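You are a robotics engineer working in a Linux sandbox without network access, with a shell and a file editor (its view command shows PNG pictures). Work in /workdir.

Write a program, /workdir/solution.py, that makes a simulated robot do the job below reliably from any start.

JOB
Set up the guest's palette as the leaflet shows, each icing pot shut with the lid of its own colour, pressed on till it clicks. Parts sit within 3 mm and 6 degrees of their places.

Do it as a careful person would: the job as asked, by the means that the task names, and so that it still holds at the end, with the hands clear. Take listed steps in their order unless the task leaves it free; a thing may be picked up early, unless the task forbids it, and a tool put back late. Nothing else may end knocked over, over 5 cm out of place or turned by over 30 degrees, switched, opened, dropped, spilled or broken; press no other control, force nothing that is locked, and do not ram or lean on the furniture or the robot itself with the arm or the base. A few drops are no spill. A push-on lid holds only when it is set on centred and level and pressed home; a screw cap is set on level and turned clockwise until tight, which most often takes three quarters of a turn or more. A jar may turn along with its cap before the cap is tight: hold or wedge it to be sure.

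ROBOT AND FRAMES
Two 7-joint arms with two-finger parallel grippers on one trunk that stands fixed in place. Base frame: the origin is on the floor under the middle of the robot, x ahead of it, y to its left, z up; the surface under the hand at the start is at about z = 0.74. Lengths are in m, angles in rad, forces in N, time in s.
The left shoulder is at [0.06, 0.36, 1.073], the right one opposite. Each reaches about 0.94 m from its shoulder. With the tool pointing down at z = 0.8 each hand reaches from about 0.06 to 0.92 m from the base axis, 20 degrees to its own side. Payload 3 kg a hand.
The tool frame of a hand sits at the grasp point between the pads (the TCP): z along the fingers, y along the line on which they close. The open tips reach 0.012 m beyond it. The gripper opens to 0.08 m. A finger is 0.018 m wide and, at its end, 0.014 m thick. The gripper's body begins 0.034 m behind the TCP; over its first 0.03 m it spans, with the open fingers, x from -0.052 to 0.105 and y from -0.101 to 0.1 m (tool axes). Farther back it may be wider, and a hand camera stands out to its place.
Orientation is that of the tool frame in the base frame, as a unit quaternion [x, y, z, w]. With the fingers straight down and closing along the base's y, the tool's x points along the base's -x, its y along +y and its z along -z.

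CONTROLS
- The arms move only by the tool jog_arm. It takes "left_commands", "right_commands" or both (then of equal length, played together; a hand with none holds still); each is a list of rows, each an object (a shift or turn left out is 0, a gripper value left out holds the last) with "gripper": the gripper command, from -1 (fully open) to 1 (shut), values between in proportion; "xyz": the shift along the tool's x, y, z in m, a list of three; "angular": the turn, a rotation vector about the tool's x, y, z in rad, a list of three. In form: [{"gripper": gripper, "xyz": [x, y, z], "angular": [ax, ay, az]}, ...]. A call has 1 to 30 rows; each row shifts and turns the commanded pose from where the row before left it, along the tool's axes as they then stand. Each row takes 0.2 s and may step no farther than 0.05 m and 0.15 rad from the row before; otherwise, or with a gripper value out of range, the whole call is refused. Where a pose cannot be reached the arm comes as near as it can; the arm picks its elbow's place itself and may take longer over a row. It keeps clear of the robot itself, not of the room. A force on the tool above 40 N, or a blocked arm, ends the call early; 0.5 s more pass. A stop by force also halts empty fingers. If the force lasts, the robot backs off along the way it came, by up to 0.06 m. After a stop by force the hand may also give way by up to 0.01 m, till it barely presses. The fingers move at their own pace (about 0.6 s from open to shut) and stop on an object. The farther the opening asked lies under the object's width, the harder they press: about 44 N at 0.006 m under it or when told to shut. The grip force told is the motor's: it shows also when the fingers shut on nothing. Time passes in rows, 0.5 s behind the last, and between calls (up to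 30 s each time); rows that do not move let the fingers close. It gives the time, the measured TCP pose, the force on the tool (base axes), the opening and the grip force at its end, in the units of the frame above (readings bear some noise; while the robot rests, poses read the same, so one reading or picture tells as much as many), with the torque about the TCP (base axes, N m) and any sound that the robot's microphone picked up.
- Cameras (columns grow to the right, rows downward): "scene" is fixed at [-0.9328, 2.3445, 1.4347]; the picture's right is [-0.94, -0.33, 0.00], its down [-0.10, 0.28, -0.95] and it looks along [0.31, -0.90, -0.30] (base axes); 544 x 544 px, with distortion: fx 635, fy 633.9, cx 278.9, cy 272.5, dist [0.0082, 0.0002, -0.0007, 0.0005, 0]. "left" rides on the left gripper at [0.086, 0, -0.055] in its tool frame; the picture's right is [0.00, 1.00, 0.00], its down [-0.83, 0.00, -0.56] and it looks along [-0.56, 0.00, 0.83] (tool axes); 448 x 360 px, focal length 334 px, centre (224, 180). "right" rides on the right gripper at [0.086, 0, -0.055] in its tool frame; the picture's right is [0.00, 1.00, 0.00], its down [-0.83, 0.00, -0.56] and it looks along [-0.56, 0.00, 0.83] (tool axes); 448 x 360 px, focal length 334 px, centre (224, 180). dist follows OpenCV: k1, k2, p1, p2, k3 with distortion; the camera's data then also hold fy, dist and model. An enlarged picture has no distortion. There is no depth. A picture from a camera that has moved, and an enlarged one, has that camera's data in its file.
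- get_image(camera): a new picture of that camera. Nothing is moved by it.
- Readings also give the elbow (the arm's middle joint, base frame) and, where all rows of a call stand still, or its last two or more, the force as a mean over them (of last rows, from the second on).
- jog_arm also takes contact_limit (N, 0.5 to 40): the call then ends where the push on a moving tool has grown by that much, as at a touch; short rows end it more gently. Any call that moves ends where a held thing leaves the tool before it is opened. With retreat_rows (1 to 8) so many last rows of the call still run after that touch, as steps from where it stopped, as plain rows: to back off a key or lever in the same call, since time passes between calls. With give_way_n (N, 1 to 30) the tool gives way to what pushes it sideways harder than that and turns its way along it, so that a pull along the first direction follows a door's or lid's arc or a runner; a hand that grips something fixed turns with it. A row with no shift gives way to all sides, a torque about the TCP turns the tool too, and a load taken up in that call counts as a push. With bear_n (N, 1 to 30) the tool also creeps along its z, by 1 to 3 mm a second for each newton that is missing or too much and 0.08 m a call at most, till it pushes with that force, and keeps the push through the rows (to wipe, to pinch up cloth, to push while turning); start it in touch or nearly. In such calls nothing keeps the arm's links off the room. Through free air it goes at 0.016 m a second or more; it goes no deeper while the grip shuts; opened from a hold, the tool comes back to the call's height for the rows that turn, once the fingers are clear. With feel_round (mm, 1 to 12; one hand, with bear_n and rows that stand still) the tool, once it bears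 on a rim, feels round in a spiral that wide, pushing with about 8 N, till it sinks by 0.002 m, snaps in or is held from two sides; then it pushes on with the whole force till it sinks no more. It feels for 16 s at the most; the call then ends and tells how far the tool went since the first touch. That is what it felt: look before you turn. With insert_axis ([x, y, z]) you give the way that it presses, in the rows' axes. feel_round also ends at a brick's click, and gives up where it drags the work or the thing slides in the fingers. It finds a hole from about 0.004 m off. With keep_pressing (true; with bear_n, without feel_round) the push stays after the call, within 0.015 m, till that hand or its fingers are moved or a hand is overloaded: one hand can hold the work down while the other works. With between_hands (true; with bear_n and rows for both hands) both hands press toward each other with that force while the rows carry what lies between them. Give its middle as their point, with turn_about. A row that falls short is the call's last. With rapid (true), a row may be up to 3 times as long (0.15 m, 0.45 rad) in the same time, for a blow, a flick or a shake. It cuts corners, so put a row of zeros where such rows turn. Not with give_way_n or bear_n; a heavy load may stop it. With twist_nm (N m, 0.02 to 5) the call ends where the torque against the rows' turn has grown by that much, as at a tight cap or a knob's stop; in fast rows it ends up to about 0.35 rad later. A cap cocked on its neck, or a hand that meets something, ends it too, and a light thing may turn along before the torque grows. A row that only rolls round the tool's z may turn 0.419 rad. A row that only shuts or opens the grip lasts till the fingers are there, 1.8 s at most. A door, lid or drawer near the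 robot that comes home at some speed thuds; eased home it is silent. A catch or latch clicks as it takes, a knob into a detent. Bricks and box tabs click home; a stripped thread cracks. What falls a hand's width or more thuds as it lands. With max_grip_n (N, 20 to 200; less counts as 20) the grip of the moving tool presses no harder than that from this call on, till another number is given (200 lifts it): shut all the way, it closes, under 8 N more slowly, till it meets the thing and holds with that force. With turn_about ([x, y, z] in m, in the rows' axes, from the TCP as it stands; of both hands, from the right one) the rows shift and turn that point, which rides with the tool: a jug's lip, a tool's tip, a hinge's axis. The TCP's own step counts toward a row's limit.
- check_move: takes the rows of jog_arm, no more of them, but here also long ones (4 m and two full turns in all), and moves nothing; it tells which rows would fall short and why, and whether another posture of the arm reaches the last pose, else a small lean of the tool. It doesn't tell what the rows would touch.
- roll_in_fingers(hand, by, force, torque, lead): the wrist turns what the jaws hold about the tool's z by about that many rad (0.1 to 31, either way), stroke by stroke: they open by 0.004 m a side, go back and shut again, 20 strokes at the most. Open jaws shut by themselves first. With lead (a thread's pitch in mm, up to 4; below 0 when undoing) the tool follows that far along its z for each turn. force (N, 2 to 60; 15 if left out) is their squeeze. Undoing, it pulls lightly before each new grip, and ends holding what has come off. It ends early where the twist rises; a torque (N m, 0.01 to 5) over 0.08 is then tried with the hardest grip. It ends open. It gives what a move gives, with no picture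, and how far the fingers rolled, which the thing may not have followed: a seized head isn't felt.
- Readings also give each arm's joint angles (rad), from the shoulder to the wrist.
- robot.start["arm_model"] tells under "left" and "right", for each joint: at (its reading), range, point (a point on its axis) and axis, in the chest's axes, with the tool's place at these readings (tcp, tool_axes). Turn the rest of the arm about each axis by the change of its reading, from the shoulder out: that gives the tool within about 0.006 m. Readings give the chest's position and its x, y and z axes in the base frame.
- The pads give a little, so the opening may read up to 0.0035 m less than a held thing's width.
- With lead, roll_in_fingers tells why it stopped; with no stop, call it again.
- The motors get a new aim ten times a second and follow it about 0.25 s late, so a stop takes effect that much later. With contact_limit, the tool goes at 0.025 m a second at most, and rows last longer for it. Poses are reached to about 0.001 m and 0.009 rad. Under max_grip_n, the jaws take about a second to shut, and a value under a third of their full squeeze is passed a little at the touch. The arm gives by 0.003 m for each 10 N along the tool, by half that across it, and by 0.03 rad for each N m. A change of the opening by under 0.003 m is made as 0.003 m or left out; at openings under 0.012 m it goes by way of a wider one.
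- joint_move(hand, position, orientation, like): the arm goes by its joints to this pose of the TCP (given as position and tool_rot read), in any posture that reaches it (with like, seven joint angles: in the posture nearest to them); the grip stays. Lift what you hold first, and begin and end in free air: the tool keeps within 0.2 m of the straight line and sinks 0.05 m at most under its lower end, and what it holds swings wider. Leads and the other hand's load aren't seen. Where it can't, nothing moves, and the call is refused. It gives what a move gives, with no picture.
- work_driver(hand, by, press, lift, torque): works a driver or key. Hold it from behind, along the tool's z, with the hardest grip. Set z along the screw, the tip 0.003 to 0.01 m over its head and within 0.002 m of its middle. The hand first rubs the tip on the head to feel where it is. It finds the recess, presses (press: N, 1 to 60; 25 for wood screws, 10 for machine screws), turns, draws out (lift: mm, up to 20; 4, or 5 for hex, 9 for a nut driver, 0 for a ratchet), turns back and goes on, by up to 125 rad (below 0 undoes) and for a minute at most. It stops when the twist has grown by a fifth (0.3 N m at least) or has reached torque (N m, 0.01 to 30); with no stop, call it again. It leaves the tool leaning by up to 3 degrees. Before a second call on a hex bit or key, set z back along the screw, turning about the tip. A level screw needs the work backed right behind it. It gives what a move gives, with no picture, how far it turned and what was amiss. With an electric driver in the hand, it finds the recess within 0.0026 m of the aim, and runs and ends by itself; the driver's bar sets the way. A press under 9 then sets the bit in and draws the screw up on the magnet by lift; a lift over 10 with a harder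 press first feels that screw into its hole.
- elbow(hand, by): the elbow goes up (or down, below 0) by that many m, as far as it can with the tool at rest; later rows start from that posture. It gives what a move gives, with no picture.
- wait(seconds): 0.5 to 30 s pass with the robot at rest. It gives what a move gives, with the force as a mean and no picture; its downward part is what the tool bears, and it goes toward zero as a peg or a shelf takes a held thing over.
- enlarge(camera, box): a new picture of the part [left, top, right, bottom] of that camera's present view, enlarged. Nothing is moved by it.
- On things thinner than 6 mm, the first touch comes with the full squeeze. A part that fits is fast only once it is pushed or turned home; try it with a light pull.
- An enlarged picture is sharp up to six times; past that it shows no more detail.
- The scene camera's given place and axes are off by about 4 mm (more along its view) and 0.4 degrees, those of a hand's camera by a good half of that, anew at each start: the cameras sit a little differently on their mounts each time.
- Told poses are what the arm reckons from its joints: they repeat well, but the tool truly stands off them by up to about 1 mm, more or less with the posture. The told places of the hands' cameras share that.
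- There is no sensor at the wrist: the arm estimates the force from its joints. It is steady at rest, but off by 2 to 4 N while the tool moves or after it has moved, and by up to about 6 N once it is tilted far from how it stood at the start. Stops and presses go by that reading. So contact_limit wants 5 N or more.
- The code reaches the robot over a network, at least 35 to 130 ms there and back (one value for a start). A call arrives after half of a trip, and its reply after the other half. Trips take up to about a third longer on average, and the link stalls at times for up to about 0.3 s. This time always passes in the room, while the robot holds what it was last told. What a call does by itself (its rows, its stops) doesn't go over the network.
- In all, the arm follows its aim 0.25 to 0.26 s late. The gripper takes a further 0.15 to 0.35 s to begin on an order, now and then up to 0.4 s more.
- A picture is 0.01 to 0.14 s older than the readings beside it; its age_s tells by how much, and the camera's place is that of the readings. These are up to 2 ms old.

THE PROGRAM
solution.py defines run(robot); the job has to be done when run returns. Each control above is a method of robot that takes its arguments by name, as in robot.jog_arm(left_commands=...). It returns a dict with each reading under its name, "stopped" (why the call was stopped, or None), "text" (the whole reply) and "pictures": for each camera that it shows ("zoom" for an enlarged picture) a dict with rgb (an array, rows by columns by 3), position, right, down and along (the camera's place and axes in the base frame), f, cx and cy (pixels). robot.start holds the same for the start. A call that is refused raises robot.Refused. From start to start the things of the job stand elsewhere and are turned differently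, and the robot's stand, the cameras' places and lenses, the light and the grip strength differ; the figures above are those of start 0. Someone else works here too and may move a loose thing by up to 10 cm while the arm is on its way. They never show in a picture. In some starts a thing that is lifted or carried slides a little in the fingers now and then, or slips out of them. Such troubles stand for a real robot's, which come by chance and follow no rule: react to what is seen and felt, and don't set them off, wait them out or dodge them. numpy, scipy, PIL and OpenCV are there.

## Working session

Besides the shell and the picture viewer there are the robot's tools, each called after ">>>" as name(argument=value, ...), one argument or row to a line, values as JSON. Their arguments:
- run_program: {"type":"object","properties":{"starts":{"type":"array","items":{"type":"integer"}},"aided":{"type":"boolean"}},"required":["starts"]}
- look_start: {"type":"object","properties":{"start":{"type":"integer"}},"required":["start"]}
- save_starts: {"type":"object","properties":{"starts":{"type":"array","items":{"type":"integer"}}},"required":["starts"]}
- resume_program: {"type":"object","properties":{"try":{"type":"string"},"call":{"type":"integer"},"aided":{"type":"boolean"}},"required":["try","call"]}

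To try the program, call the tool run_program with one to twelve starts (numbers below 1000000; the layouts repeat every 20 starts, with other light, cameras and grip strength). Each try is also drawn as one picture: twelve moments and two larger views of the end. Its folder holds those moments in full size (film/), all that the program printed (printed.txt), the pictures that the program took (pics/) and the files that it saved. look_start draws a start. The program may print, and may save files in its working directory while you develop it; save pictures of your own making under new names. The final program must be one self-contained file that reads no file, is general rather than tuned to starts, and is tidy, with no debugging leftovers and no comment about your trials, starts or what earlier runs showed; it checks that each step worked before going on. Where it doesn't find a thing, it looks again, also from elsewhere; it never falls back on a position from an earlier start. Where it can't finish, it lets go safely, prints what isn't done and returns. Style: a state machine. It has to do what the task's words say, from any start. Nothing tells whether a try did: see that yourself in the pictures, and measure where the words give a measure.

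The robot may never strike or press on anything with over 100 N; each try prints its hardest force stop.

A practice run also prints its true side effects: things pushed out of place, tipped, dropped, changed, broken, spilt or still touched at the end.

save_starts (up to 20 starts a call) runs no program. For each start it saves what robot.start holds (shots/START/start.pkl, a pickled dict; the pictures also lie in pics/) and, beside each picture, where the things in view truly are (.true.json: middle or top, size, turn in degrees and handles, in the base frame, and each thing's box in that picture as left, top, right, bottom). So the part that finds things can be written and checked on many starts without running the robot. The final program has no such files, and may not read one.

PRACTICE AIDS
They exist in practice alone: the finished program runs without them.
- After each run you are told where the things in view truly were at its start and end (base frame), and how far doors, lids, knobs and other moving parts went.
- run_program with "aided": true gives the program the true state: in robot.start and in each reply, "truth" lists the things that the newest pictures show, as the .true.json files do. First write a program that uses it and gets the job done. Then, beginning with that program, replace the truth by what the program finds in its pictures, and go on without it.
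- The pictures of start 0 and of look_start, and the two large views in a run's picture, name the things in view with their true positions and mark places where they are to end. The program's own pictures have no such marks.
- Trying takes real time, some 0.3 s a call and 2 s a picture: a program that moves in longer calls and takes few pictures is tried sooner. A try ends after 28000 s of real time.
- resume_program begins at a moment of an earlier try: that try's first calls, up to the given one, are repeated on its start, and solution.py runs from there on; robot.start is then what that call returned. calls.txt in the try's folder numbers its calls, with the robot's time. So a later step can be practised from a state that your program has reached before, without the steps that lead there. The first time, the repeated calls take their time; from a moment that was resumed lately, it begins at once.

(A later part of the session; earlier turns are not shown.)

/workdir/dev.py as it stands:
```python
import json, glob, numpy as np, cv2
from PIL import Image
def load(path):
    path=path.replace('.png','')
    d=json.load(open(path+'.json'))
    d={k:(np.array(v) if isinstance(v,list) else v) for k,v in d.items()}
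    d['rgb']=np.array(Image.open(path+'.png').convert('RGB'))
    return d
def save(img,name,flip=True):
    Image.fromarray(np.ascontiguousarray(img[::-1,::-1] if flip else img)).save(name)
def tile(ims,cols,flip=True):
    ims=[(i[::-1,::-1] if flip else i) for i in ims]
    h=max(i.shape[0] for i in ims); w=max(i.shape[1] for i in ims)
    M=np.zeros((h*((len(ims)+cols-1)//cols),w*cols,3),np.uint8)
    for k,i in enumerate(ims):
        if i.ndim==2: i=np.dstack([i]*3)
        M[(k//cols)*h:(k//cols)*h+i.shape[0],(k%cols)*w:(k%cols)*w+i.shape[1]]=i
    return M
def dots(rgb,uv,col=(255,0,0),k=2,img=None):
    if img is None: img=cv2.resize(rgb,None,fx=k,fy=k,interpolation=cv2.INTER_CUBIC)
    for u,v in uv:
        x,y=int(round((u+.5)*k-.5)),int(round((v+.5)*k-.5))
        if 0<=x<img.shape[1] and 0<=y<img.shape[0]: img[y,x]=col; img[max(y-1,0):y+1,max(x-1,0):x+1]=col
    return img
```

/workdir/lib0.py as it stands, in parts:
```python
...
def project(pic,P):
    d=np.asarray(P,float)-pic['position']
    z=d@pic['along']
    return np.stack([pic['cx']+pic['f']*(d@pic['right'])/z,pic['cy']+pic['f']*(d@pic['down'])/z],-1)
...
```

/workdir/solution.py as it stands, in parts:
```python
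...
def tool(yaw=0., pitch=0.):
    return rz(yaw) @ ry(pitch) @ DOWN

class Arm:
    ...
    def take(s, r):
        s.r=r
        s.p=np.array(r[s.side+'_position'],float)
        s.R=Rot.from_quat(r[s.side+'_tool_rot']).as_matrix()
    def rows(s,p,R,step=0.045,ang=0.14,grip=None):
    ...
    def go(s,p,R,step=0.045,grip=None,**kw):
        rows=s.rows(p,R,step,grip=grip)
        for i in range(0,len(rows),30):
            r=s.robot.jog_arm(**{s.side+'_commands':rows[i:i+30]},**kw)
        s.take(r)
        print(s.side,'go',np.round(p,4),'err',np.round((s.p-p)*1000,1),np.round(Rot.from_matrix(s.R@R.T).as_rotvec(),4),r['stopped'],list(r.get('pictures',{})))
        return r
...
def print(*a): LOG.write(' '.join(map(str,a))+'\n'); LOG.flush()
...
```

View /workdir/v/b.png

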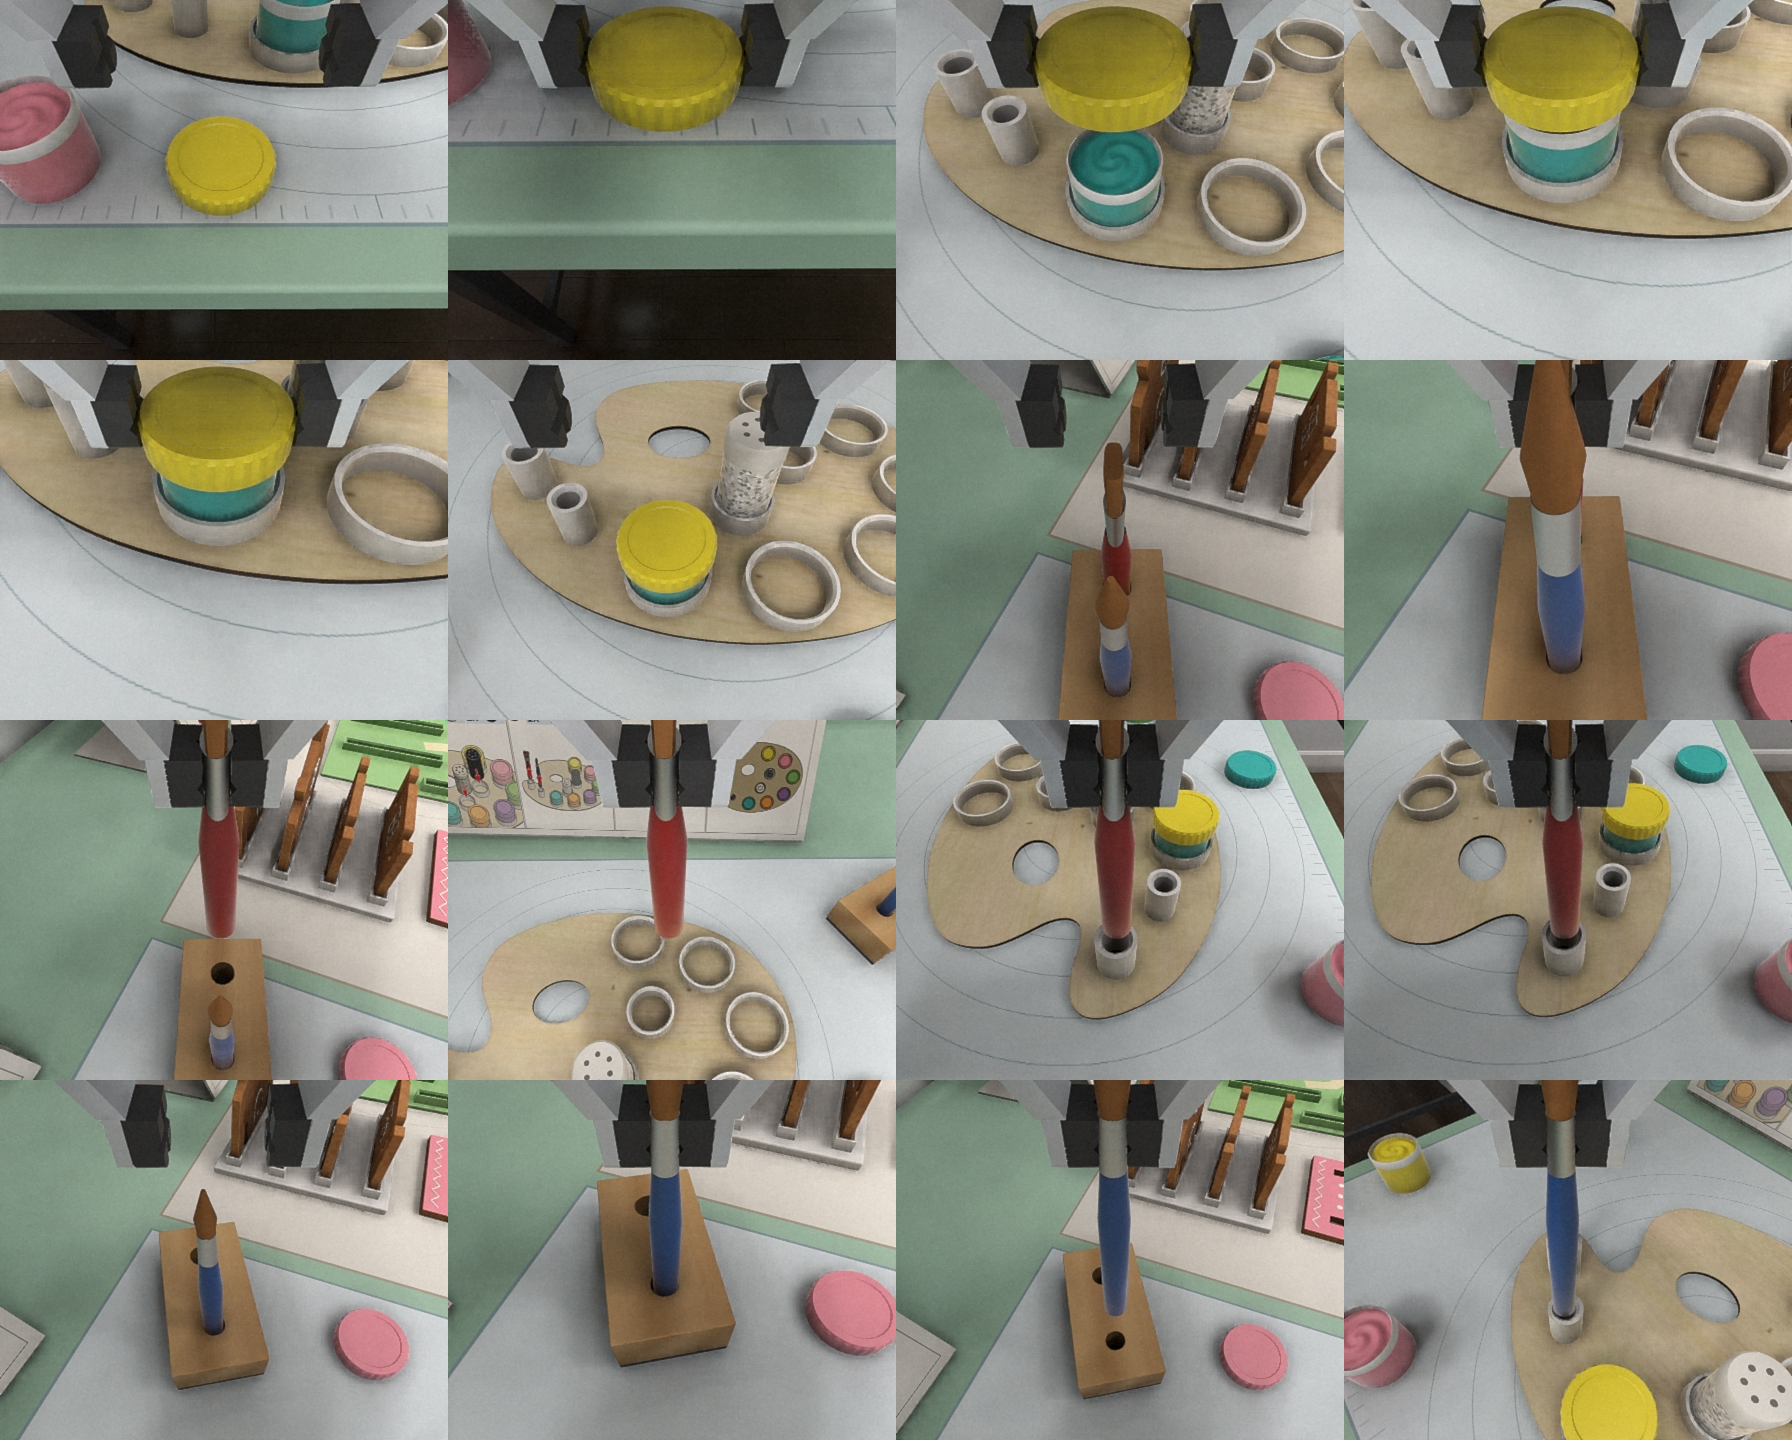

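View /workdir/v/a.png

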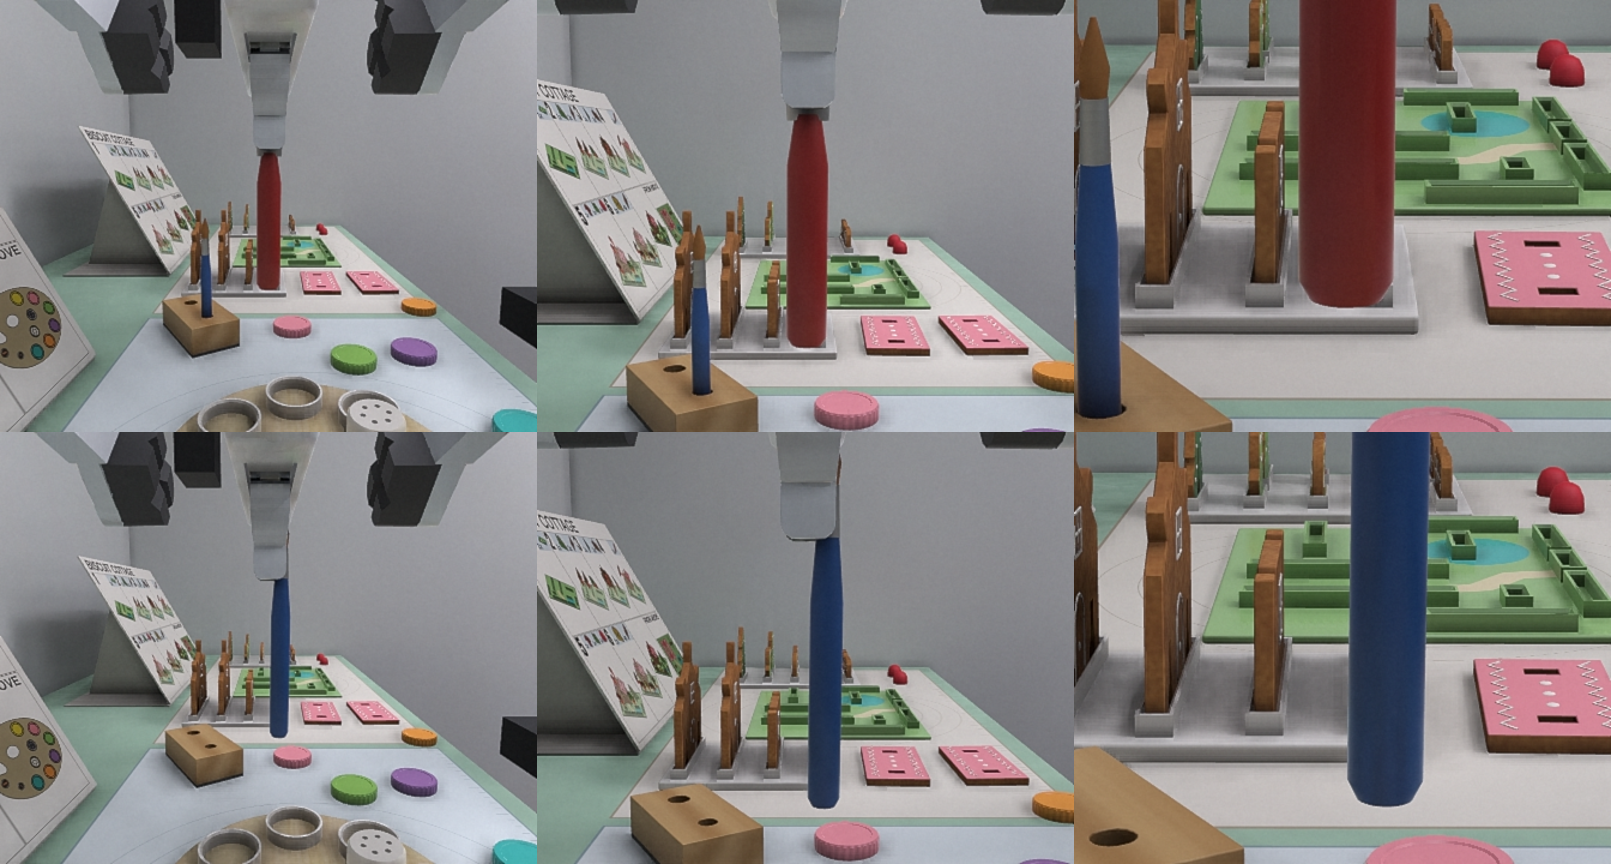

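```bash
cd /workdir && cat >> dev.py <<'E'
def truth(s):
    T=[]
    for f in sorted(glob.glob(f'shots/{s}/pics/*.true.json'))+sorted(glob.glob(f'sv/{s}/*.true.json')):
        for t in json.load(open(f))['things']:
            if not any(t['name']==u['name'] and np.allclose(t['centre'],u['centre'],atol=.002) for u in T): T.append(t)
    return T
E
python - <<'E'
from dev import *
from lib0 import project
import collections
for s in (0,1,2):
    print(collections.Counter(t['name'] for t in truth(s)))
def wb(rgb):
    x=cv2.resize(rgb,None,fx=.25,fy=.25,interpolation=cv2.INTER_AREA).reshape(-1,3).astype(float)+1
    sat=1-x.min(1)/x.max(1); v=x.mean(1)
    m=(sat<.2)&(v>.6*np.percentile(v,90))&(x.max(1)<250)
    return np.median(x[m],0)
rows=[];W=[]
for s in range(20):
    T=truth(s); fs=sorted(glob.glob(f'sv/{s}/*.png'))[3:]
    for k,f in enumerate(fs):
        p=load(f); w=wb(p['rgb']); W.append(np.r_[s,k,w])
        lab=cv2.cvtColor(np.clip(p['rgb']/w*.75,0,1.0).astype(np.float32),cv2.COLOR_RGB2Lab)
        for t in T:
            if t['name'] in('icing pot','pot lid','welled palette'):
                u,v=project(p,[*t['centre'][:2],t['foot_top_z'][1] if t['name']!='welled palette' else .744]).astype(int)
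                if 8<u<440 and 8<v<270:
                    c=np.median(lab[v-6:v+7,u-6:u+7].reshape(-1,3),0); rows.append((t['name'],*c))
np.set_printoptions(precision=0,suppress=True,linewidth=150)
W=np.array(W); print(W[W[:,0]==16][:,2:].T); print(W[W[:,0]==3][:,2:].T)
img=np.full((700,700,3),255,np.uint8)
for n,L,a,b in rows:
    cv2.circle(img,(int(350+4*a),int(420-4*b)),2,{'icing pot':(255,0,0),'pot lid':(0,0,255),'welled palette':(0,150,0)}[n],-1)
for r in (20,40,60): cv2.circle(img,(350,420),4*r,(128,128,128),1)
save(img,'v/a.png',False)
A=np.array([r[1:] for r in rows]); N=np.array([r[0] for r in rows]); h=np.degrees(np.arctan2(A[:,2],A[:,1])); C=np.hypot(A[:,1],A[:,2])
for nm,h0 in dict(pink=8,orange=65,yellow=95,green=127,teal=-170,purple=-42).items():
    for k in ('icing pot','pot lid'):
        m=(N==k)&(abs((h-h0+180)%360-180)<15)&(C>15); print(nm,k,m.sum(),np.percentile(h[m],[1,50,99]),np.percentile(C[m],[1,50,99]),np.percentile(A[m,0],[1,50,99]))
m=N=='welled palette'; print(np.percentile(h[m],[1,50,99]),np.percentile(C[m],[1,50,99]),np.percentile(A[m,0],[1,50,99]))
E
```

```text
Counter({'icing pot': 6, 'pot lid': 5, 'sprinkle shaker': 2, 'welled palette': 1, 'round brush': 1, 'flat brush': 1})
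Counter({'icing pot': 6, 'pot lid': 5, 'sprinkle shaker': 2, 'welled palette': 1, 'round brush': 1, 'flat brush': 1})
Counter({'icing pot': 6, 'pot lid': 3, 'sprinkle shaker': 2, 'welled palette': 1, 'round brush': 1, 'flat brush': 1, 'brush block': 1, 'leaflet': 1})
[[194. 198. 189. 159. 170. 172. 179. 170. 166. 159. 172. 154.]
 [199. 204. 194. 161. 178. 178. 190. 181. 175. 163. 175. 156.]
 [184. 189. 180. 147. 156. 159. 182. 170. 165. 152. 163. 145.]]
[[185. 190. 188. 177. 171. 158. 189. 183. 195. 175. 177. 164.]
 [198. 203. 200. 185. 180. 166. 190. 182. 194. 172. 175. 162.]
 [193. 197. 195. 176. 165. 153. 182. 171. 184. 162. 161. 151.]]
pink icing pot 81 [ 5. 11. 14.] [33. 36. 39.] [56. 69. 78.]
pink pot lid 63 [ 3.  9. 13.] [31. 34. 38.] [59. 68. 79.]
orange icing pot 80 [63. 65. 67.] [54. 60. 64.] [57. 66. 74.]
orange pot lid 69 [63. 66. 74.] [48. 56. 65.] [63. 73. 80.]
yellow icing pot 75 [93. 94. 96.] [60. 67. 75.] [67. 77. 91.]
yellow pot lid 66 [ 93.  95. 101.] [62. 67. 75.] [76. 83. 95.]
green icing pot 78 [124. 126. 128.] [42. 47. 51.] [54. 64. 73.]
green pot lid 73 [124. 126. 129.] [41. 47. 55.] [59. 71. 84.]
teal icing pot 76 [-171. -168. -158.] [25. 29. 32.] [50. 59. 69.]
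teal pot lid 18 [-167. -165. -157.] [27. 28. 30.] [55. 62. 71.]
purple icing pot 67 [-42. -39. -38.] [31. 34. 38.] [40. 48. 56.]
purple pot lid 72 [-45. -41. -38.] [30. 34. 43.] [45. 55. 67.]
[68. 79. 85.] [17. 20. 23.] [62. 73. 88.]
```

View /workdir/v/a.png

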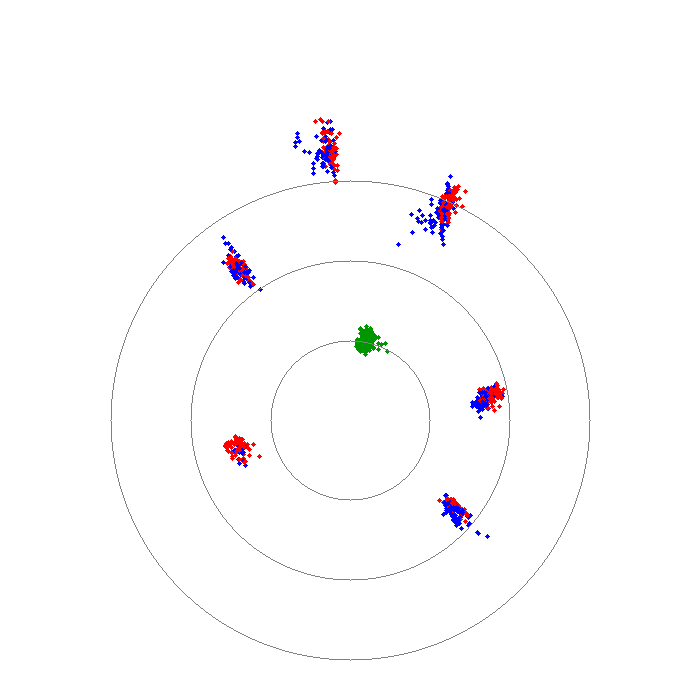

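```bash
cd /workdir && python - <<'E'
from dev import *
from scipy.interpolate import splprep, splev, CubicSpline
from scipy import ndimage as ndi
o=np.load('ortho.npy'); lab=cv2.cvtColor(o.astype(np.float32)/255,cv2.COLOR_RGB2Lab)
b=cv2.GaussianBlur(lab[...,2],(0,0),1)
print(np.percentile(b,[5,25,50,75,95]))
m=(b>6)
m=ndi.binary_closing(m,iterations=2); f=ndi.binary_fill_holes(m); l,n=ndi.label(f); f=l==l[260,400]
c=max(cv2.findContours(f.astype(np.uint8),cv2.RETR_EXTERNAL,cv2.CHAIN_APPROX_NONE)[0],key=len)[:,0].astype(float)
P=np.c_[c[:,0]*.5-170,c[:,1]*.5-130]
P=ndi.gaussian_filter1d(P,6,axis=0,mode='wrap')
d=np.gradient(P,axis=0); dd=np.gradient(d,axis=0); k=abs(d[:,0]*dd[:,1]-d[:,1]*dd[:,0])/np.linalg.norm(d,axis=1)**3
k=ndi.gaussian_filter1d(k,15,mode='wrap')
w=np.linalg.norm(d,axis=1)*k**.6; s=np.cumsum(w); idx=np.searchsorted(s,np.linspace(0,s[-1],29)[:-1])
K=P[idx]; 
area=.5*np.sum(K[:,0]*np.roll(K[:,1],-1)-K[:,1]*np.roll(K[:,0],-1))
if area<0: K=K[::-1]
print(np.round(K,1).tolist())
KK=np.r_[K,K[:1]]; t=np.r_[0,np.cumsum(np.linalg.norm(np.diff(KK,axis=0),axis=1))]; S=CubicSpline(t,KK,bc_type='periodic')(np.linspace(0,t[-1],300))
print(S.min(0),S.max(0))
im=dots(o,(S+[170,130])*2,k=2); im=dots(None,(K+[170,130])*2,(0,0,255),img=im); save(im[::-1],'v/a.png',False)
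E
```

```text
[-4.07755854 -2.69016922  5.97481966 15.21221566 17.44616489]
[[35.0, -107.5], [36.0, -102.5], [21.6, -88.0], [28.6, -60.8], [56.0, -58.5], [67.9, -84.5], [61.7, -96.7], [69.0, -97.2], [99.5, -81.2], [105.2, -73.6], [89.0, -70.1], [76.4, -45.0], [96.5, -25.2], [122.1, -38.0], [124.5, -54.9], [130.4, -52.5], [147.8, -14.5], [140.0, 49.5], [83.0, 97.5], [-19.5, 112.2], [-93.4, 86.0], [-105.0, 47.5], [-85.0, 4.5], [-100.5, -9.4], [-143.4, -8.2], [-147.5, -37.0], [-101.5, -89.7], [-19.0, -112.3]]
[-148.62764716 -118.16850675] [148.774049   112.83408087]
```

View /workdir/v/a.png

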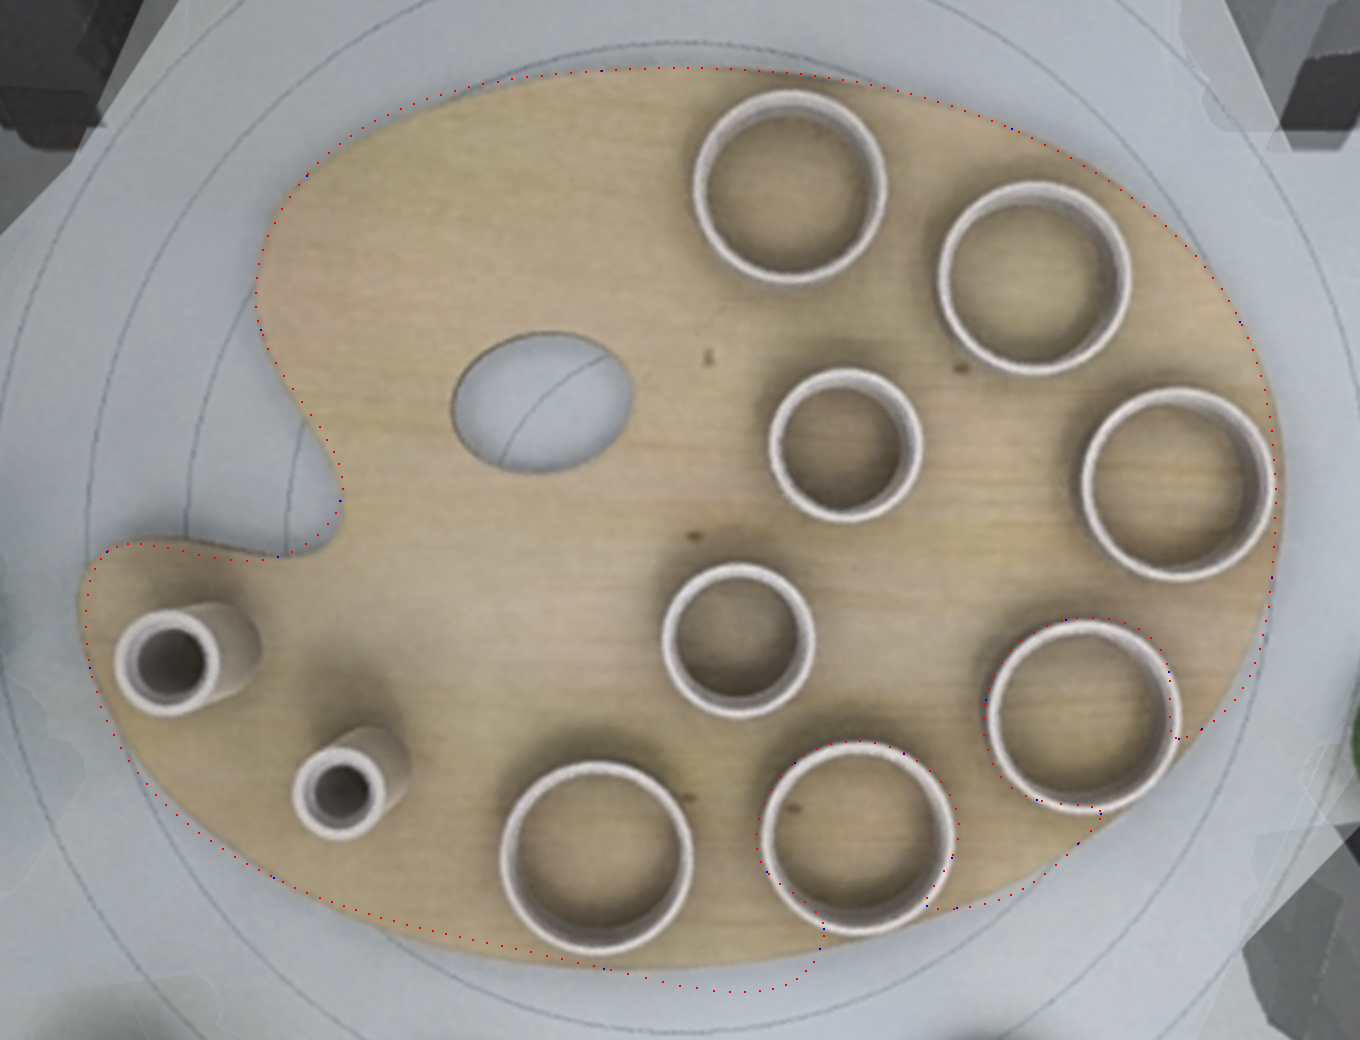

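```bash
mkdir -p /workdir/src && cd /workdir && cat > src/a_head.py <<'E'
"""Sets up the guest's palette: icing pots, their lids, the shakers and the brushes.

The hand cameras find every thing by fitting its known shape to the edges in the
pictures. A state machine then takes the parts one by one in the leaflet's order.
Lengths are in m, angles in rad and forces in N, unless a name says otherwise.
"""
import itertools

import cv2
import numpy as np
from scipy import ndimage
from scipy.interpolate import CubicSpline
from scipy.spatial import cKDTree
from scipy.spatial.transform import Rotation

MM = 0.001
TABLE = 0.74
BOARD = 3.5 * MM                    # thickness of the palette
UP = np.array([0.0, 0.0, 1.0])

# The leaflet: its steps in their order, and the wells in the palette's frame (mm).
STEPS = (
    [("pot", colour) for colour in ("green", "pink", "yellow", "teal", "orange", "purple")]
    + [("lid", colour) for colour in ("teal", "orange", "purple", "green", "pink", "yellow")]
    + [("shaker", "white"), ("shaker", "black"), ("brush", "red"), ("brush", "blue")]
)
WELLS = {   # colour: x, y, outer radius, inner radius, height of the rim over the table
    "yellow": (26.5, 80.5, 23.5, 20.5, 14.7),
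    "pink": (85.8, 58.4, 23.5, 20.5, 14.7),
    "green": (120.5, 8.4, 23.5, 20.5, 14.7),
    "purple": (97.9, -48.0, 23.5, 20.5, 14.7),
    "orange": (43.0, -77.4, 23.5, 20.5, 14.7),
    "teal": (-20.4, -82.3, 23.5, 20.5, 14.7),
    "black": (39.8, 17.7, 18.5, 15.5, 17.5),
    "white": (14.0, -29.3, 18.5, 15.5, 17.5),
    "red": (-116.7, -32.8, 12.0, 8.0, 33.7),
    "blue": (-77.6, -62.4, 10.5, 6.5, 33.7),
}
OUTLINE = (
    (151.2, 10.0), (146.2, 40.0), (125.0, 72.5), (82.5, 98.7), (30.0, 111.5), (-20.0, 112.5),
    (-62.5, 104.0), (-93.5, 86.2), (-106.0, 57.5), (-97.5, 32.5), (-87.5, 17.5), (-84.2, 3.7),
    (-89.5, -6.7), (-102.5, -9.2), (-120.0, -5.7), (-138.7, -5.2), (-148.5, -11.2), (-150.7, -22.5),
    (-143.7, -47.5), (-120.0, -77.0), (-75.0, -100.7), (-20.0, -112.0), (37.5, -106.0), (95.0, -84.5),
    (130.0, -56.0), (147.0, -22.5),
)
THUMB_HOLE = (
    (-12.0, 31.0), (-18.0, 18.5), (-35.0, 11.7), (-51.5, 16.5), (-57.2, 28.0), (-50.5, 41.0),
    (-34.0, 47.2), (-18.5, 42.8),
)

# Hue (degrees) and chroma in CIE Lab, white-balanced and scaled to one lightness.
TINTS = {
    "pink": (10, 38), "orange": (65, 60), "yellow": (95, 61), "green": (126, 49), "teal": (193, 33),
    "purple": (320, 44), "red": (28, 72), "blue": (281, 56), "wood": (79, 19.5),
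}
ICINGS = ("green", "pink", "yellow", "teal", "orange", "purple")


# ---------------------------------------------------------------- geometry

def turn(vector):
    return Rotation.from_rotvec(vector).as_matrix()


def turn_z(angle):
    return turn([0.0, 0.0, angle])


def turn_vector(matrix):
    return Rotation.from_matrix(matrix).as_rotvec()


def length(vectors):
    return np.linalg.norm(vectors, axis=-1)


def unit(vectors):
    return vectors / (length(vectors)[..., None] + 1e-12)


def wrap(angle):
    return (angle + np.pi) % (2 * np.pi) - np.pi


def grid(*axes):
    """All combinations of the values given for each axis, one to a row."""
    return np.stack(np.meshgrid(*axes, indexing="ij"), -1).reshape(-1, len(axes))


class Pose:
    """A rigid placement: position p and axes R."""

    def __init__(self, p=(0.0, 0.0, 0.0), R=np.eye(3)):
        self.p, self.R = np.array(p, float), np.array(R, float)

    def __matmul__(self, other):
        return Pose(self.p + self.R @ other.p, self.R @ other.R)

    def inverse(self):
        return Pose(-self.R.T @ self.p, self.R.T)

    def apply(self, points):
        return np.asarray(points) @ self.R.T + self.p

    def shifted(self, shift):
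        return Pose(self.p + shift, self.R)

    def nudged(self, change, pivot):
        """Turned about the pivot by change[3:], then shifted by change[:3]."""
        R = turn(change[3:])
        return Pose(pivot + R @ (self.p - pivot) + change[:3], R @ self.R)

    @property
    def yaw(self):
        return np.arctan2(self.R[1, 0], self.R[0, 0])

    @property
    def lean(self):
        return np.arccos(np.clip(self.R[2, 2], -1.0, 1.0))


E
cat > src/b_vision.py <<'E'
# ---------------------------------------------------------------- shapes
# A shape lists the edges that show from an eye, in its own frame, as tuples of:
# points, their tangents, directions that lead out of the material, the material.

NEAR, FAR = 1, -1


def rim(eye, centre, radius, height, half, material, sign=1, count=40):
    """The near or far half of a level circle (0: all of it); sign -1 if the material lies outside."""
    angle = np.linspace(0, 2 * np.pi, count, endpoint=False)
    radial = np.c_[np.cos(angle), np.sin(angle), np.zeros(count)]
    points = np.r_[centre, height] + radius * radial
    keep = half * np.sum(radial * (eye - points), 1) >= 0
    return points[keep], np.cross(UP, radial[keep]), sign * radial[keep], material


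def flanks(eye, centre, low, high, material, sign=1):
    """Both silhouette lines of a cone between low and high, each a (radius, height)."""
    toward = eye[:2] - centre
    share = np.linspace(0.1, 0.9, max(2, int((high[1] - low[1]) / (3 * MM))))[:, None]
    radius, height = ((1 - share) * low + share * np.array(high)).T
    slope = (high[0] - low[0]) / (high[1] - low[1])
    cosine = (low[0] + slope * (eye[2] - low[1])) / (length(toward) + 1e-9)
    if abs(cosine) > 0.9:
        return np.zeros((0, 3)), np.zeros((0, 3)), np.zeros((0, 3)), material
    angle = np.arctan2(toward[1], toward[0]) + np.repeat([1, -1], len(share)) * np.arccos(cosine)
    radial = np.c_[np.cos(angle), np.sin(angle), np.zeros(len(angle))]
    points = np.r_[centre, 0.0] + np.tile(radius, 2)[:, None] * radial + np.tile(height, 2)[:, None] * UP
    return points, UP + slope * radial, sign * radial, material


def closed_curve(knots_mm, spacing):
    """Points and tangents of the smooth level curve through the knots."""
    knots = np.array(knots_mm + knots_mm[:1]) * MM
    run = np.r_[0, np.cumsum(length(np.diff(knots, axis=0)))]
    spline = CubicSpline(run, np.c_[knots, np.full(len(knots), BOARD)], bc_type="periodic")
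    at = np.arange(0, run[-1], spacing)
    return spline(at), unit(spline(at, 1))


class Thing:
    """Something on the table. Its origin is under its middle; if held, its pose is in the tool frame."""

    kind = colour = None
    radius = height = 0.0
    edges_at = ()       # rims: (radius, height, half, sign), in mm
    sides_at = ()       # flanks: ((radius, height), (radius, height)), in mm

    def __init__(self, colour=None, pose=None):
        self.colour, self.pose = colour, pose
        self.holder = None

    def __str__(self):
        return f"{self.colour} {self.kind}"

    def edges(self, eye):
        middle = np.zeros(2)
        return ([rim(eye, middle, r * MM, z * MM, half, self.colour, sign) for r, z, half, sign in self.edges_at]
                + [flanks(eye, middle, *np.array(side) * MM, self.colour) for side in self.sides_at])

    def columns(self):
        """Upright cylinders (x, y, radius, bottom, top) that stand in for the thing."""
        pose = self.holder.pose @ self.pose if self.holder else self.pose
        if pose.lean < 0.2:
            x, y, _ = pose.apply(UP * self.height / 2)
            return [(x, y, self.radius, pose.p[2], pose.p[2] + self.height)]
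        middles = pose.apply(np.linspace(0.15, 0.85, 8)[:, None] * UP * self.height)
        return [(x, y, self.radius, z - self.radius, z + self.radius) for x, y, z in middles]


class Pot(Thing):
    kind, radius, height = "pot", 20 * MM, 34 * MM
    edges_at = ((19.5, 0.5, NEAR, 1), (20, 27, NEAR, -1), (18.8, 34, NEAR, 1), (18.8, 31, FAR, 1))
    sides_at = (((20, 2), (20, 26)),)


class Lid(Thing):
    kind, radius, height = "lid", 23 * MM, 11 * MM
    edges_at = ((23, 0, NEAR, 1), (22.5, 11, FAR, 1))
    sides_at = (((23, 0), (23, 10)),)


class Shaker(Thing):
    kind, radius, height = "shaker", 15.5 * MM, 60 * MM
    edges_at = ((14.7, 0.5, NEAR, 1), (14.7, 60, FAR, 1))
    sides_at = (((15, 2), (15, 46)), ((15.5, 48), (15.5, 59)))


class FlatBrush(Thing):
    kind, radius, height = "brush", 10 * MM, 125 * MM
    edges_at = ((5, 0, NEAR, 1), (7, 81, NEAR, -1))
    sides_at = (((7.3, 4), (7.3, 66)),)


class RoundBrush(Thing):
    kind, radius, height = "brush", 6 * MM, 138 * MM
    edges_at = ((4, 0, NEAR, 1), (4.1, 98, NEAR, -1))
    sides_at = (((5.9, 4), (5.9, 72)), ((5.9, 72), (4.1, 98)))


class Palette(Thing):
    kind, radius = "palette", 150 * MM
    border = [np.vstack(pair) for pair in zip(closed_curve(OUTLINE, 7 * MM), closed_curve(THUMB_HOLE, 7 * MM))]

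    def __init__(self):
        super().__init__("wooden")
        self.filled = set()

    def edges(self, eye):
        points, tangents = self.border
        outward = np.cross(tangents, UP)
        clean = np.sum(outward * (eye - points), 1) < 0
        edges = [(points[clean], tangents[clean], outward[clean], "wood")]
        for colour, well in WELLS.items():
            x, y, outer, inner, top = np.array(well) * MM
            middle = np.array([x, y])
            edges.append(rim(eye, middle, outer, BOARD, NEAR, "wood", -1, 28))
            edges.append(flanks(eye, middle, (outer, BOARD), (outer, top), "wood", -1))
            if colour not in self.filled:
                edges.append(rim(eye, middle, outer, top, FAR, "wood", -1, 28))
        return edges

    def well(self, colour):
        """The middle of a well's floor, with the palette's axes."""
        return self.pose @ Pose([WELLS[colour][0] * MM, WELLS[colour][1] * MM, BOARD])

    def columns(self):
        return [(*self.well(colour).p[:2], well[2] * MM, TABLE, TABLE + well[4] * MM)
                for colour, well in WELLS.items()]

    def gap(self, points):
        """How far the points lie outside the palette's outline, seen from above."""
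        outline = np.array(OUTLINE, np.float32)
        local = self.pose.inverse().apply(np.atleast_2d(points))[:, :2] / MM
        return np.array([-cv2.pointPolygonTest(outline, (float(x), float(y)), True) * MM for x, y in local])


def make_part(kind, colour):
    brush = FlatBrush if colour == "red" else RoundBrush
    return {"pot": Pot, "lid": Lid, "shaker": Shaker, "brush": brush}[kind](colour)


# ---------------------------------------------------------------- pictures

def camera_pose(picture):
    axes = np.array([picture["right"], picture["down"], picture["along"]], float).T
    return Pose(picture["position"], Rotation.from_matrix(axes).as_matrix())


def sample(image, pixels):
    return ndimage.map_coordinates(image, [pixels[..., 1], pixels[..., 0]], order=1, mode="nearest")


def white_of(rgb):
    """The colour of the bright, nearly grey things in a picture."""
    pixels = rgb[::4, ::4].reshape(-1, 3) + 1.0
    value = pixels.mean(1)
    grey = (pixels.min(1) > 0.8 * pixels.max(1)) & (value > 0.6 * np.percentile(value, 90))
    return np.median(pixels[grey], 0) if grey.sum() > 100 else np.full(3, np.percentile(value, 80))


class View:
    """A picture of a hand camera, with the state of the hand that took it."""

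    def __init__(self, picture, hand, white=None):
        self.hand, self.opening = hand, hand.opening
        self.tool = camera_pose(picture) @ hand.told_mount.inverse()
        self.f, self.middle = picture["f"], np.array([picture["cx"], picture["cy"]]) - 0.5
        self.rgb = np.asarray(picture["rgb"])
        self.size = np.array(self.rgb.shape[1::-1])
        self.white = white_of(self.rgb) if white is None else white
        balanced = np.clip(self.rgb / self.white * 0.75, 0, 1).astype(np.float32)
        lab = cv2.cvtColor(cv2.GaussianBlur(balanced, (0, 0), 0.6), cv2.COLOR_RGB2Lab)
        self.light = lab[..., 0]
        self.tint = (lab[..., 1] + 1j * lab[..., 2]) * 86 / (np.maximum(self.light, 15) + 16)
        self.maps = {}

    @property
    def camera(self):
        return self.tool @ self.hand.mount

    def unlike(self, material):
        """How unlike the material each pixel looks: about 0 on it and 1 on something else."""
        if material not in self.maps:
            if material == "black":
                self.maps[material] = np.log(self.light + 10) - np.log(28) + np.abs(self.tint) / 40
            elif material == "white":
                self.maps[material] = np.abs(self.tint - 3j) / 15
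            else:
                hue, chroma = TINTS[material]
                ratio = self.tint * np.exp(-1j * np.radians(hue)) / chroma
                excess = ratio.real - 1
                self.maps[material] = np.hypot(np.where(excess > 0, 0.5, 1) * excess, 1.6 * ratio.imag)
        return self.maps[material]

    def pixels(self, in_camera):
        return self.middle + self.f * in_camera[..., :2] / np.maximum(in_camera[..., 2:], 0.01)

    def project(self, points):
        return self.pixels(self.camera.inverse().apply(points))

    def on_level(self, pixels, z):
        """Where the rays through the pixels meet the level z."""
        camera, flat = self.camera, (np.asarray(pixels, float) - self.middle) / self.f
        rays = np.concatenate([flat, np.ones_like(flat[..., :1])], -1) @ camera.R.T
        return camera.p + rays * (z - camera.p[2]) / np.minimum(rays[..., 2:], -0.05)

    def from_above(self, image, corner, cell, shape, z):
        """The image laid on the level z, as a map whose rows go along x, and where it is seen."""
        points = grid(*[corner[i] + cell * np.arange(shape[i]) for i in (0, 1)], [z])
        pixels = self.project(points).astype(np.float32).reshape(*shape, 2)
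        laid = cv2.remap(image.astype(np.float32), pixels[..., 0], pixels[..., 1], cv2.INTER_LINEAR)
        return laid, self.shows(points).reshape(shape)

    def shows(self, points, columns=()):
        """Which points are in the picture, and hidden neither by the fingers nor by the columns."""
        pixels = self.project(points)
        seen = np.all((pixels > 2) & (pixels < self.size - 3), 1)
        eye, local = self.hand.mount.p, self.tool.inverse().apply(points)
        for x in (11 * MM, -11 * MM):
            share = (x - eye[0]) / np.minimum(local[:, 0] - eye[0], -1e-6)
            _, y, z = (eye + share[:, None] * (local - eye)).T
            beside = np.abs(y) - self.opening / 2
            seen &= ~((share < 1) & (z < 14 * MM) & (beside > -1.5 * MM) & (beside < 22 * MM - 0.4 * z))
        rays = self.camera.p - points
        for x, y, radius, bottom, top in columns:
            ends = np.clip((np.array([bottom, top]) - points[:, 2:]) / np.maximum(rays[:, 2:], 1e-6), 0, 1)
            offset = np.array([x, y]) - points[:, :2]
            nearest = np.sum(offset * rays[:, :2], 1) / (np.sum(rays[:, :2] ** 2, 1) + 1e-12)
            nearest = np.clip(nearest, ends[:, 0], ends[:, 1])
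            seen &= (ends[:, 0] == ends[:, 1]) | (length(offset - nearest[:, None] * rays[:, :2]) > radius)
        return seen


# ---------------------------------------------------------------- fitting shapes to pictures

class Outline:
    """The edges of a thing that one view should show."""

    def __init__(self, thing, pose, view, columns):
        self.view = view
        self.tool = Pose() if thing.holder else view.tool       # in the frame of the thing's pose
        in_camera = (self.tool @ view.hand.mount).inverse() @ pose
        edges = thing.edges(in_camera.inverse().p)
        self.material = edges[0][3]
        points, tangents, outward = (np.vstack([edge[i] for edge in edges]) for i in range(3))
        placed = view.camera @ in_camera
        seen = view.shows(placed.apply(points + outward * MM), columns) & view.shows(placed.apply(points), columns)
        self.points, tangents, outward = points[seen], tangents[seen], outward[seen]
        self.at = view.pixels(in_camera.apply(self.points))
        along = view.pixels(in_camera.apply(self.points + tangents * MM)) - self.at
        out = view.pixels(in_camera.apply(self.points + outward * MM)) - self.at
        self.normals = unit(np.c_[along[:, 1], -along[:, 0]])
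        self.normals *= np.sign(np.sum(self.normals * out, 1))[:, None]
        self.scale = view.f / max(np.median(in_camera.apply(self.points)[:, 2]), 0.05) if seen.any() else 0.0

    def contrast(self, pixels, step):
        """How clearly the material ends at each of the pixels, from 0 to 1."""
        image = self.view.unlike(self.material)
        inner, outer = (sample(image, pixels + side * step * self.normals) for side in (-1, 1))
        return np.clip((outer - inner) / 0.5, 0, 1) * np.clip(2 - inner / 0.4, 0, 1)

    def find(self, window):
        """The nearest good edge along each normal: its pixel, and whether there is one."""
        reach = window * self.scale + 1.5
        steps = np.arange(-reach - 3, reach + 3.01, 0.5)
        profile = sample(self.view.unlike(self.material), self.at[:, None] + self.normals[:, None] * steps[:, None])
        rise = ndimage.gaussian_filter1d(profile, 2.0, axis=1, order=1)
        merit = np.minimum(rise, 0.1 + 0.2 * rise) * np.clip(2 - np.roll(profile, 5, 1) / 0.4, 0, 1)
        peak = (rise >= np.roll(rise, 1, 1)) & (rise > np.roll(rise, -1, 1)) & (np.abs(steps) <= reach)
        merit = merit * peak * np.exp(-0.5 * (steps / reach) ** 2)
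        row, best = np.arange(len(rise)), np.clip(merit.argmax(1), 1, len(steps) - 2)
        before, top, after = (rise[row, best + i] for i in (-1, 0, 1))
        offset = steps[best] + 0.25 * (before - after) / np.minimum(before - 2 * top + after, -1e-9)
        found = merit[row, best] > 0.02
        return self.at + self.normals * np.where(found, offset, 0)[:, None], found


def outlines(thing, pose, views, columns):
    return [line for line in (Outline(thing, pose, view, columns) for view in views) if len(line.points) >= 8]


def pivot_of(thing, pose):
    return np.zeros(3) if thing.holder else pose.p


def search(thing, pose, views, changes, step, columns=()):
    """The best of the poses that differ from the given one by one of the changes, which lie a step apart."""
    pivot, scores = pivot_of(thing, pose), np.zeros(len(changes))
    for line in outlines(thing, pose, views, columns):
        points = np.einsum("kij,nj->kni", turn(changes[:, 3:]), pose.apply(line.points) - pivot)
        points = (line.tool @ line.view.hand.mount).inverse().apply(points + pivot + changes[:, None, :3])
        scores += line.contrast(line.view.pixels(points), max(1.5, 0.7 * step * line.scale)).sum(1)
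    return pose.nudged(changes[np.argmax(scores - 1e-3 * length(changes))], pivot)


def fit(thing, pose, views, spread, windows, columns=(), mount_spread=None):
    """Refines a pose, which may change by about the spread, with edges looked for in shrinking windows.

    With a mount_spread, the mount of the camera that took the views is refined along with it.
    """
    start, pivot = pose, pivot_of(thing, pose)
    hand = views[0].hand
    mount, calibrating = hand.mount, mount_spread is not None
    spread = np.r_[spread, mount_spread] if calibrating else np.array(spread)
    change, free = np.zeros(len(spread)), np.flatnonzero(spread)

    def misses(change, measured):
        moved, errors = start.nudged(change[:6], pivot), []
        for line, pixels, found in measured:
            on_tool = mount.nudged(change[6:], mount.p) if calibrating else line.view.hand.mount
            at = line.view.pixels(((line.tool @ on_tool).inverse() @ moved).apply(line.points))
            errors.append(np.sum((at - pixels) * line.normals, 1)[found] / (0.5 + 0.15 * MM * line.scale))
        return np.concatenate(errors)

    for window in windows:
        measured = [(line, *line.find(window)) for line in outlines(thing, pose, views, columns)]
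        if sum(found.sum() for _, _, found in measured) < 6:
            break
        for _ in range(3):
            errors = misses(change, measured)
            slopes = np.array([misses(change + 1e-5 * np.eye(len(change))[i], measured) - errors for i in free]).T
            slopes *= 1e5
            weights = 1 / (1 + (errors / max(0.7 * window / MM, 0.7)) ** 2) ** 2
            change[free] -= np.linalg.solve(slopes.T @ (slopes * weights[:, None]) + np.diag(spread[free] ** -2.0),
                                            slopes.T @ (weights * errors) + change[free] / spread[free] ** 2)
        pose = start.nudged(change[:6], pivot)
        if calibrating:
            hand.mount = mount.nudged(change[6:], mount.p)
    return pose


def support(thing, pose, views, columns=(), slack=0.8 * MM):
    """The share of a thing's edges that the views show where the pose puts them, and how many were tried."""
    hits = [np.zeros(0, bool)]
    for line in outlines(thing, pose, views, columns):
        pixels, found = line.find(slack)
        hits.append(found & (length(pixels - line.at) < slack * line.scale + 0.7))
    hits = np.concatenate(hits)
    return hits.sum() / max(len(hits), 1), len(hits)


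E
cat > build.py <<'E'
import glob,sys
src=''.join(open(f).read() for f in sorted(glob.glob('src/*.py')))
open('core.py','w').write(src)
tail=open(sys.argv[1]).read() if len(sys.argv)>1 else ''
open('solution.py' if len(sys.argv)>1 or '--final' in sys.argv else 'core_only.txt','w').write(src+tail)
E
cat > tv.py <<'E'
import subprocess; subprocess.run(['python','build.py'])
from dev import *
import core as C
from core import *
np.set_printoptions(precision=2,suppress=True,linewidth=170)
NOM=Pose([0.086,0,-0.055],Rotation.from_matrix(np.array([[0,1,0],[-0.8264,0,-0.5632],[-0.5632,0,0.8264]]).T).as_matrix())
class H:
    def __init__(s,side,start=None):
        s.side=side; s.opening=.08; s.told_mount=NOM
        if start is not None:
            t=Pose(start[side+'_position'],Rotation.from_quat(start[side+'_tool_rot']).as_matrix())
            s.told_mount=t.inverse()@camera_pose(start['pictures'][side])
        s.mount=s.told_mount
import pickle
def hands(s):
    st=pickle.load(open(f'shots/{s%20}/start.pkl','rb'))
    return {k:H(k,st) for k in ('left','right')}
def survey(s):
    h=hands(s); return h,[View(load(f),h['left' if 'left' in f else 'right']) for f in sorted(glob.glob(f'sv/{s}/*.png'))[3:]]
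def draw(view,items,k=2,window=1.5e-3,columns=()):
    im=dots(view.rgb,[],k=k)
    for thing,pose in items:
        for l in outlines(thing,pose,[view],columns):
            px,f=l.find(window); dots(None,px[f],(0,255,0),k,im); dots(None,l.at[f],(255,0,0),k,im); dots(None,l.at[~f],(0,0,255),k,im)
    return im
E
python - <<'E'
from tv import *
for s in (0,1,5):
    h=hands(s); print(h['left'].told_mount.p*1000,h['right'].told_mount.p*1000,turn_vector(NOM.R.T@h['left'].told_mount.R)*1000)
h=hands(0)
files=sorted(glob.glob('runs/004_start0/pics/*.png'))[3:]
V=[View(load(f),h['left' if 'left' in f else 'right']) for f in files]
P=Palette(); import time
for side in h:
    t=time.time()
    vs=[v for v in V if v.hand.side==side]
    p=fit(P,Pose([.52,-.045,TABLE],turn_z(-np.pi/2)),vs,[.01,.01,0,0,0,.1],[5e-3,3e-3,1.5e-3,1e-3],mount_spread=[.003]*3+[.005]*3)
    print(side,len(vs),p.p*1000,np.degrees(p.yaw),(h[side].mount.p-h[side].told_mount.p)*1000,turn_vector(h[side].mount.R@h[side].told_mount.R.T)*1000,support(P,p,vs),time.time()-t)
save(tile([draw(v,[(P,p)]) for v in (V[1],V[3],V[12],V[15])],2),'v/a.png',False)
E
```

```text
[ 85.49  -0.43 -54.37] [ 86.3   -0.13 -54.8 ] [2.   0.27 0.66]
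[ 84.7   -0.03 -53.8 ] [ 85.7   -0.83 -55.  ] [ 1.16 -0.85  1.84]
[ 85.    0.  -54.3] [ 85.5  -0.6 -54.7] [ 1.25 -0.52 -0.94]
left 10 [520.48 -45.13 740.  ] -90.18578852513268 [-1.31  1.26  3.42] [0.94 2.57 4.09] (np.float64(0.8095921295347407), 4879) 0.4628443717956543
right 10 [519.41 -44.68 740.  ] -89.79249969112938 [ 0.26 -2.26 -1.55] [-1.97  1.23 -0.03] (np.float64(0.8151105651105651), 4884) 0.3768348693847656
```

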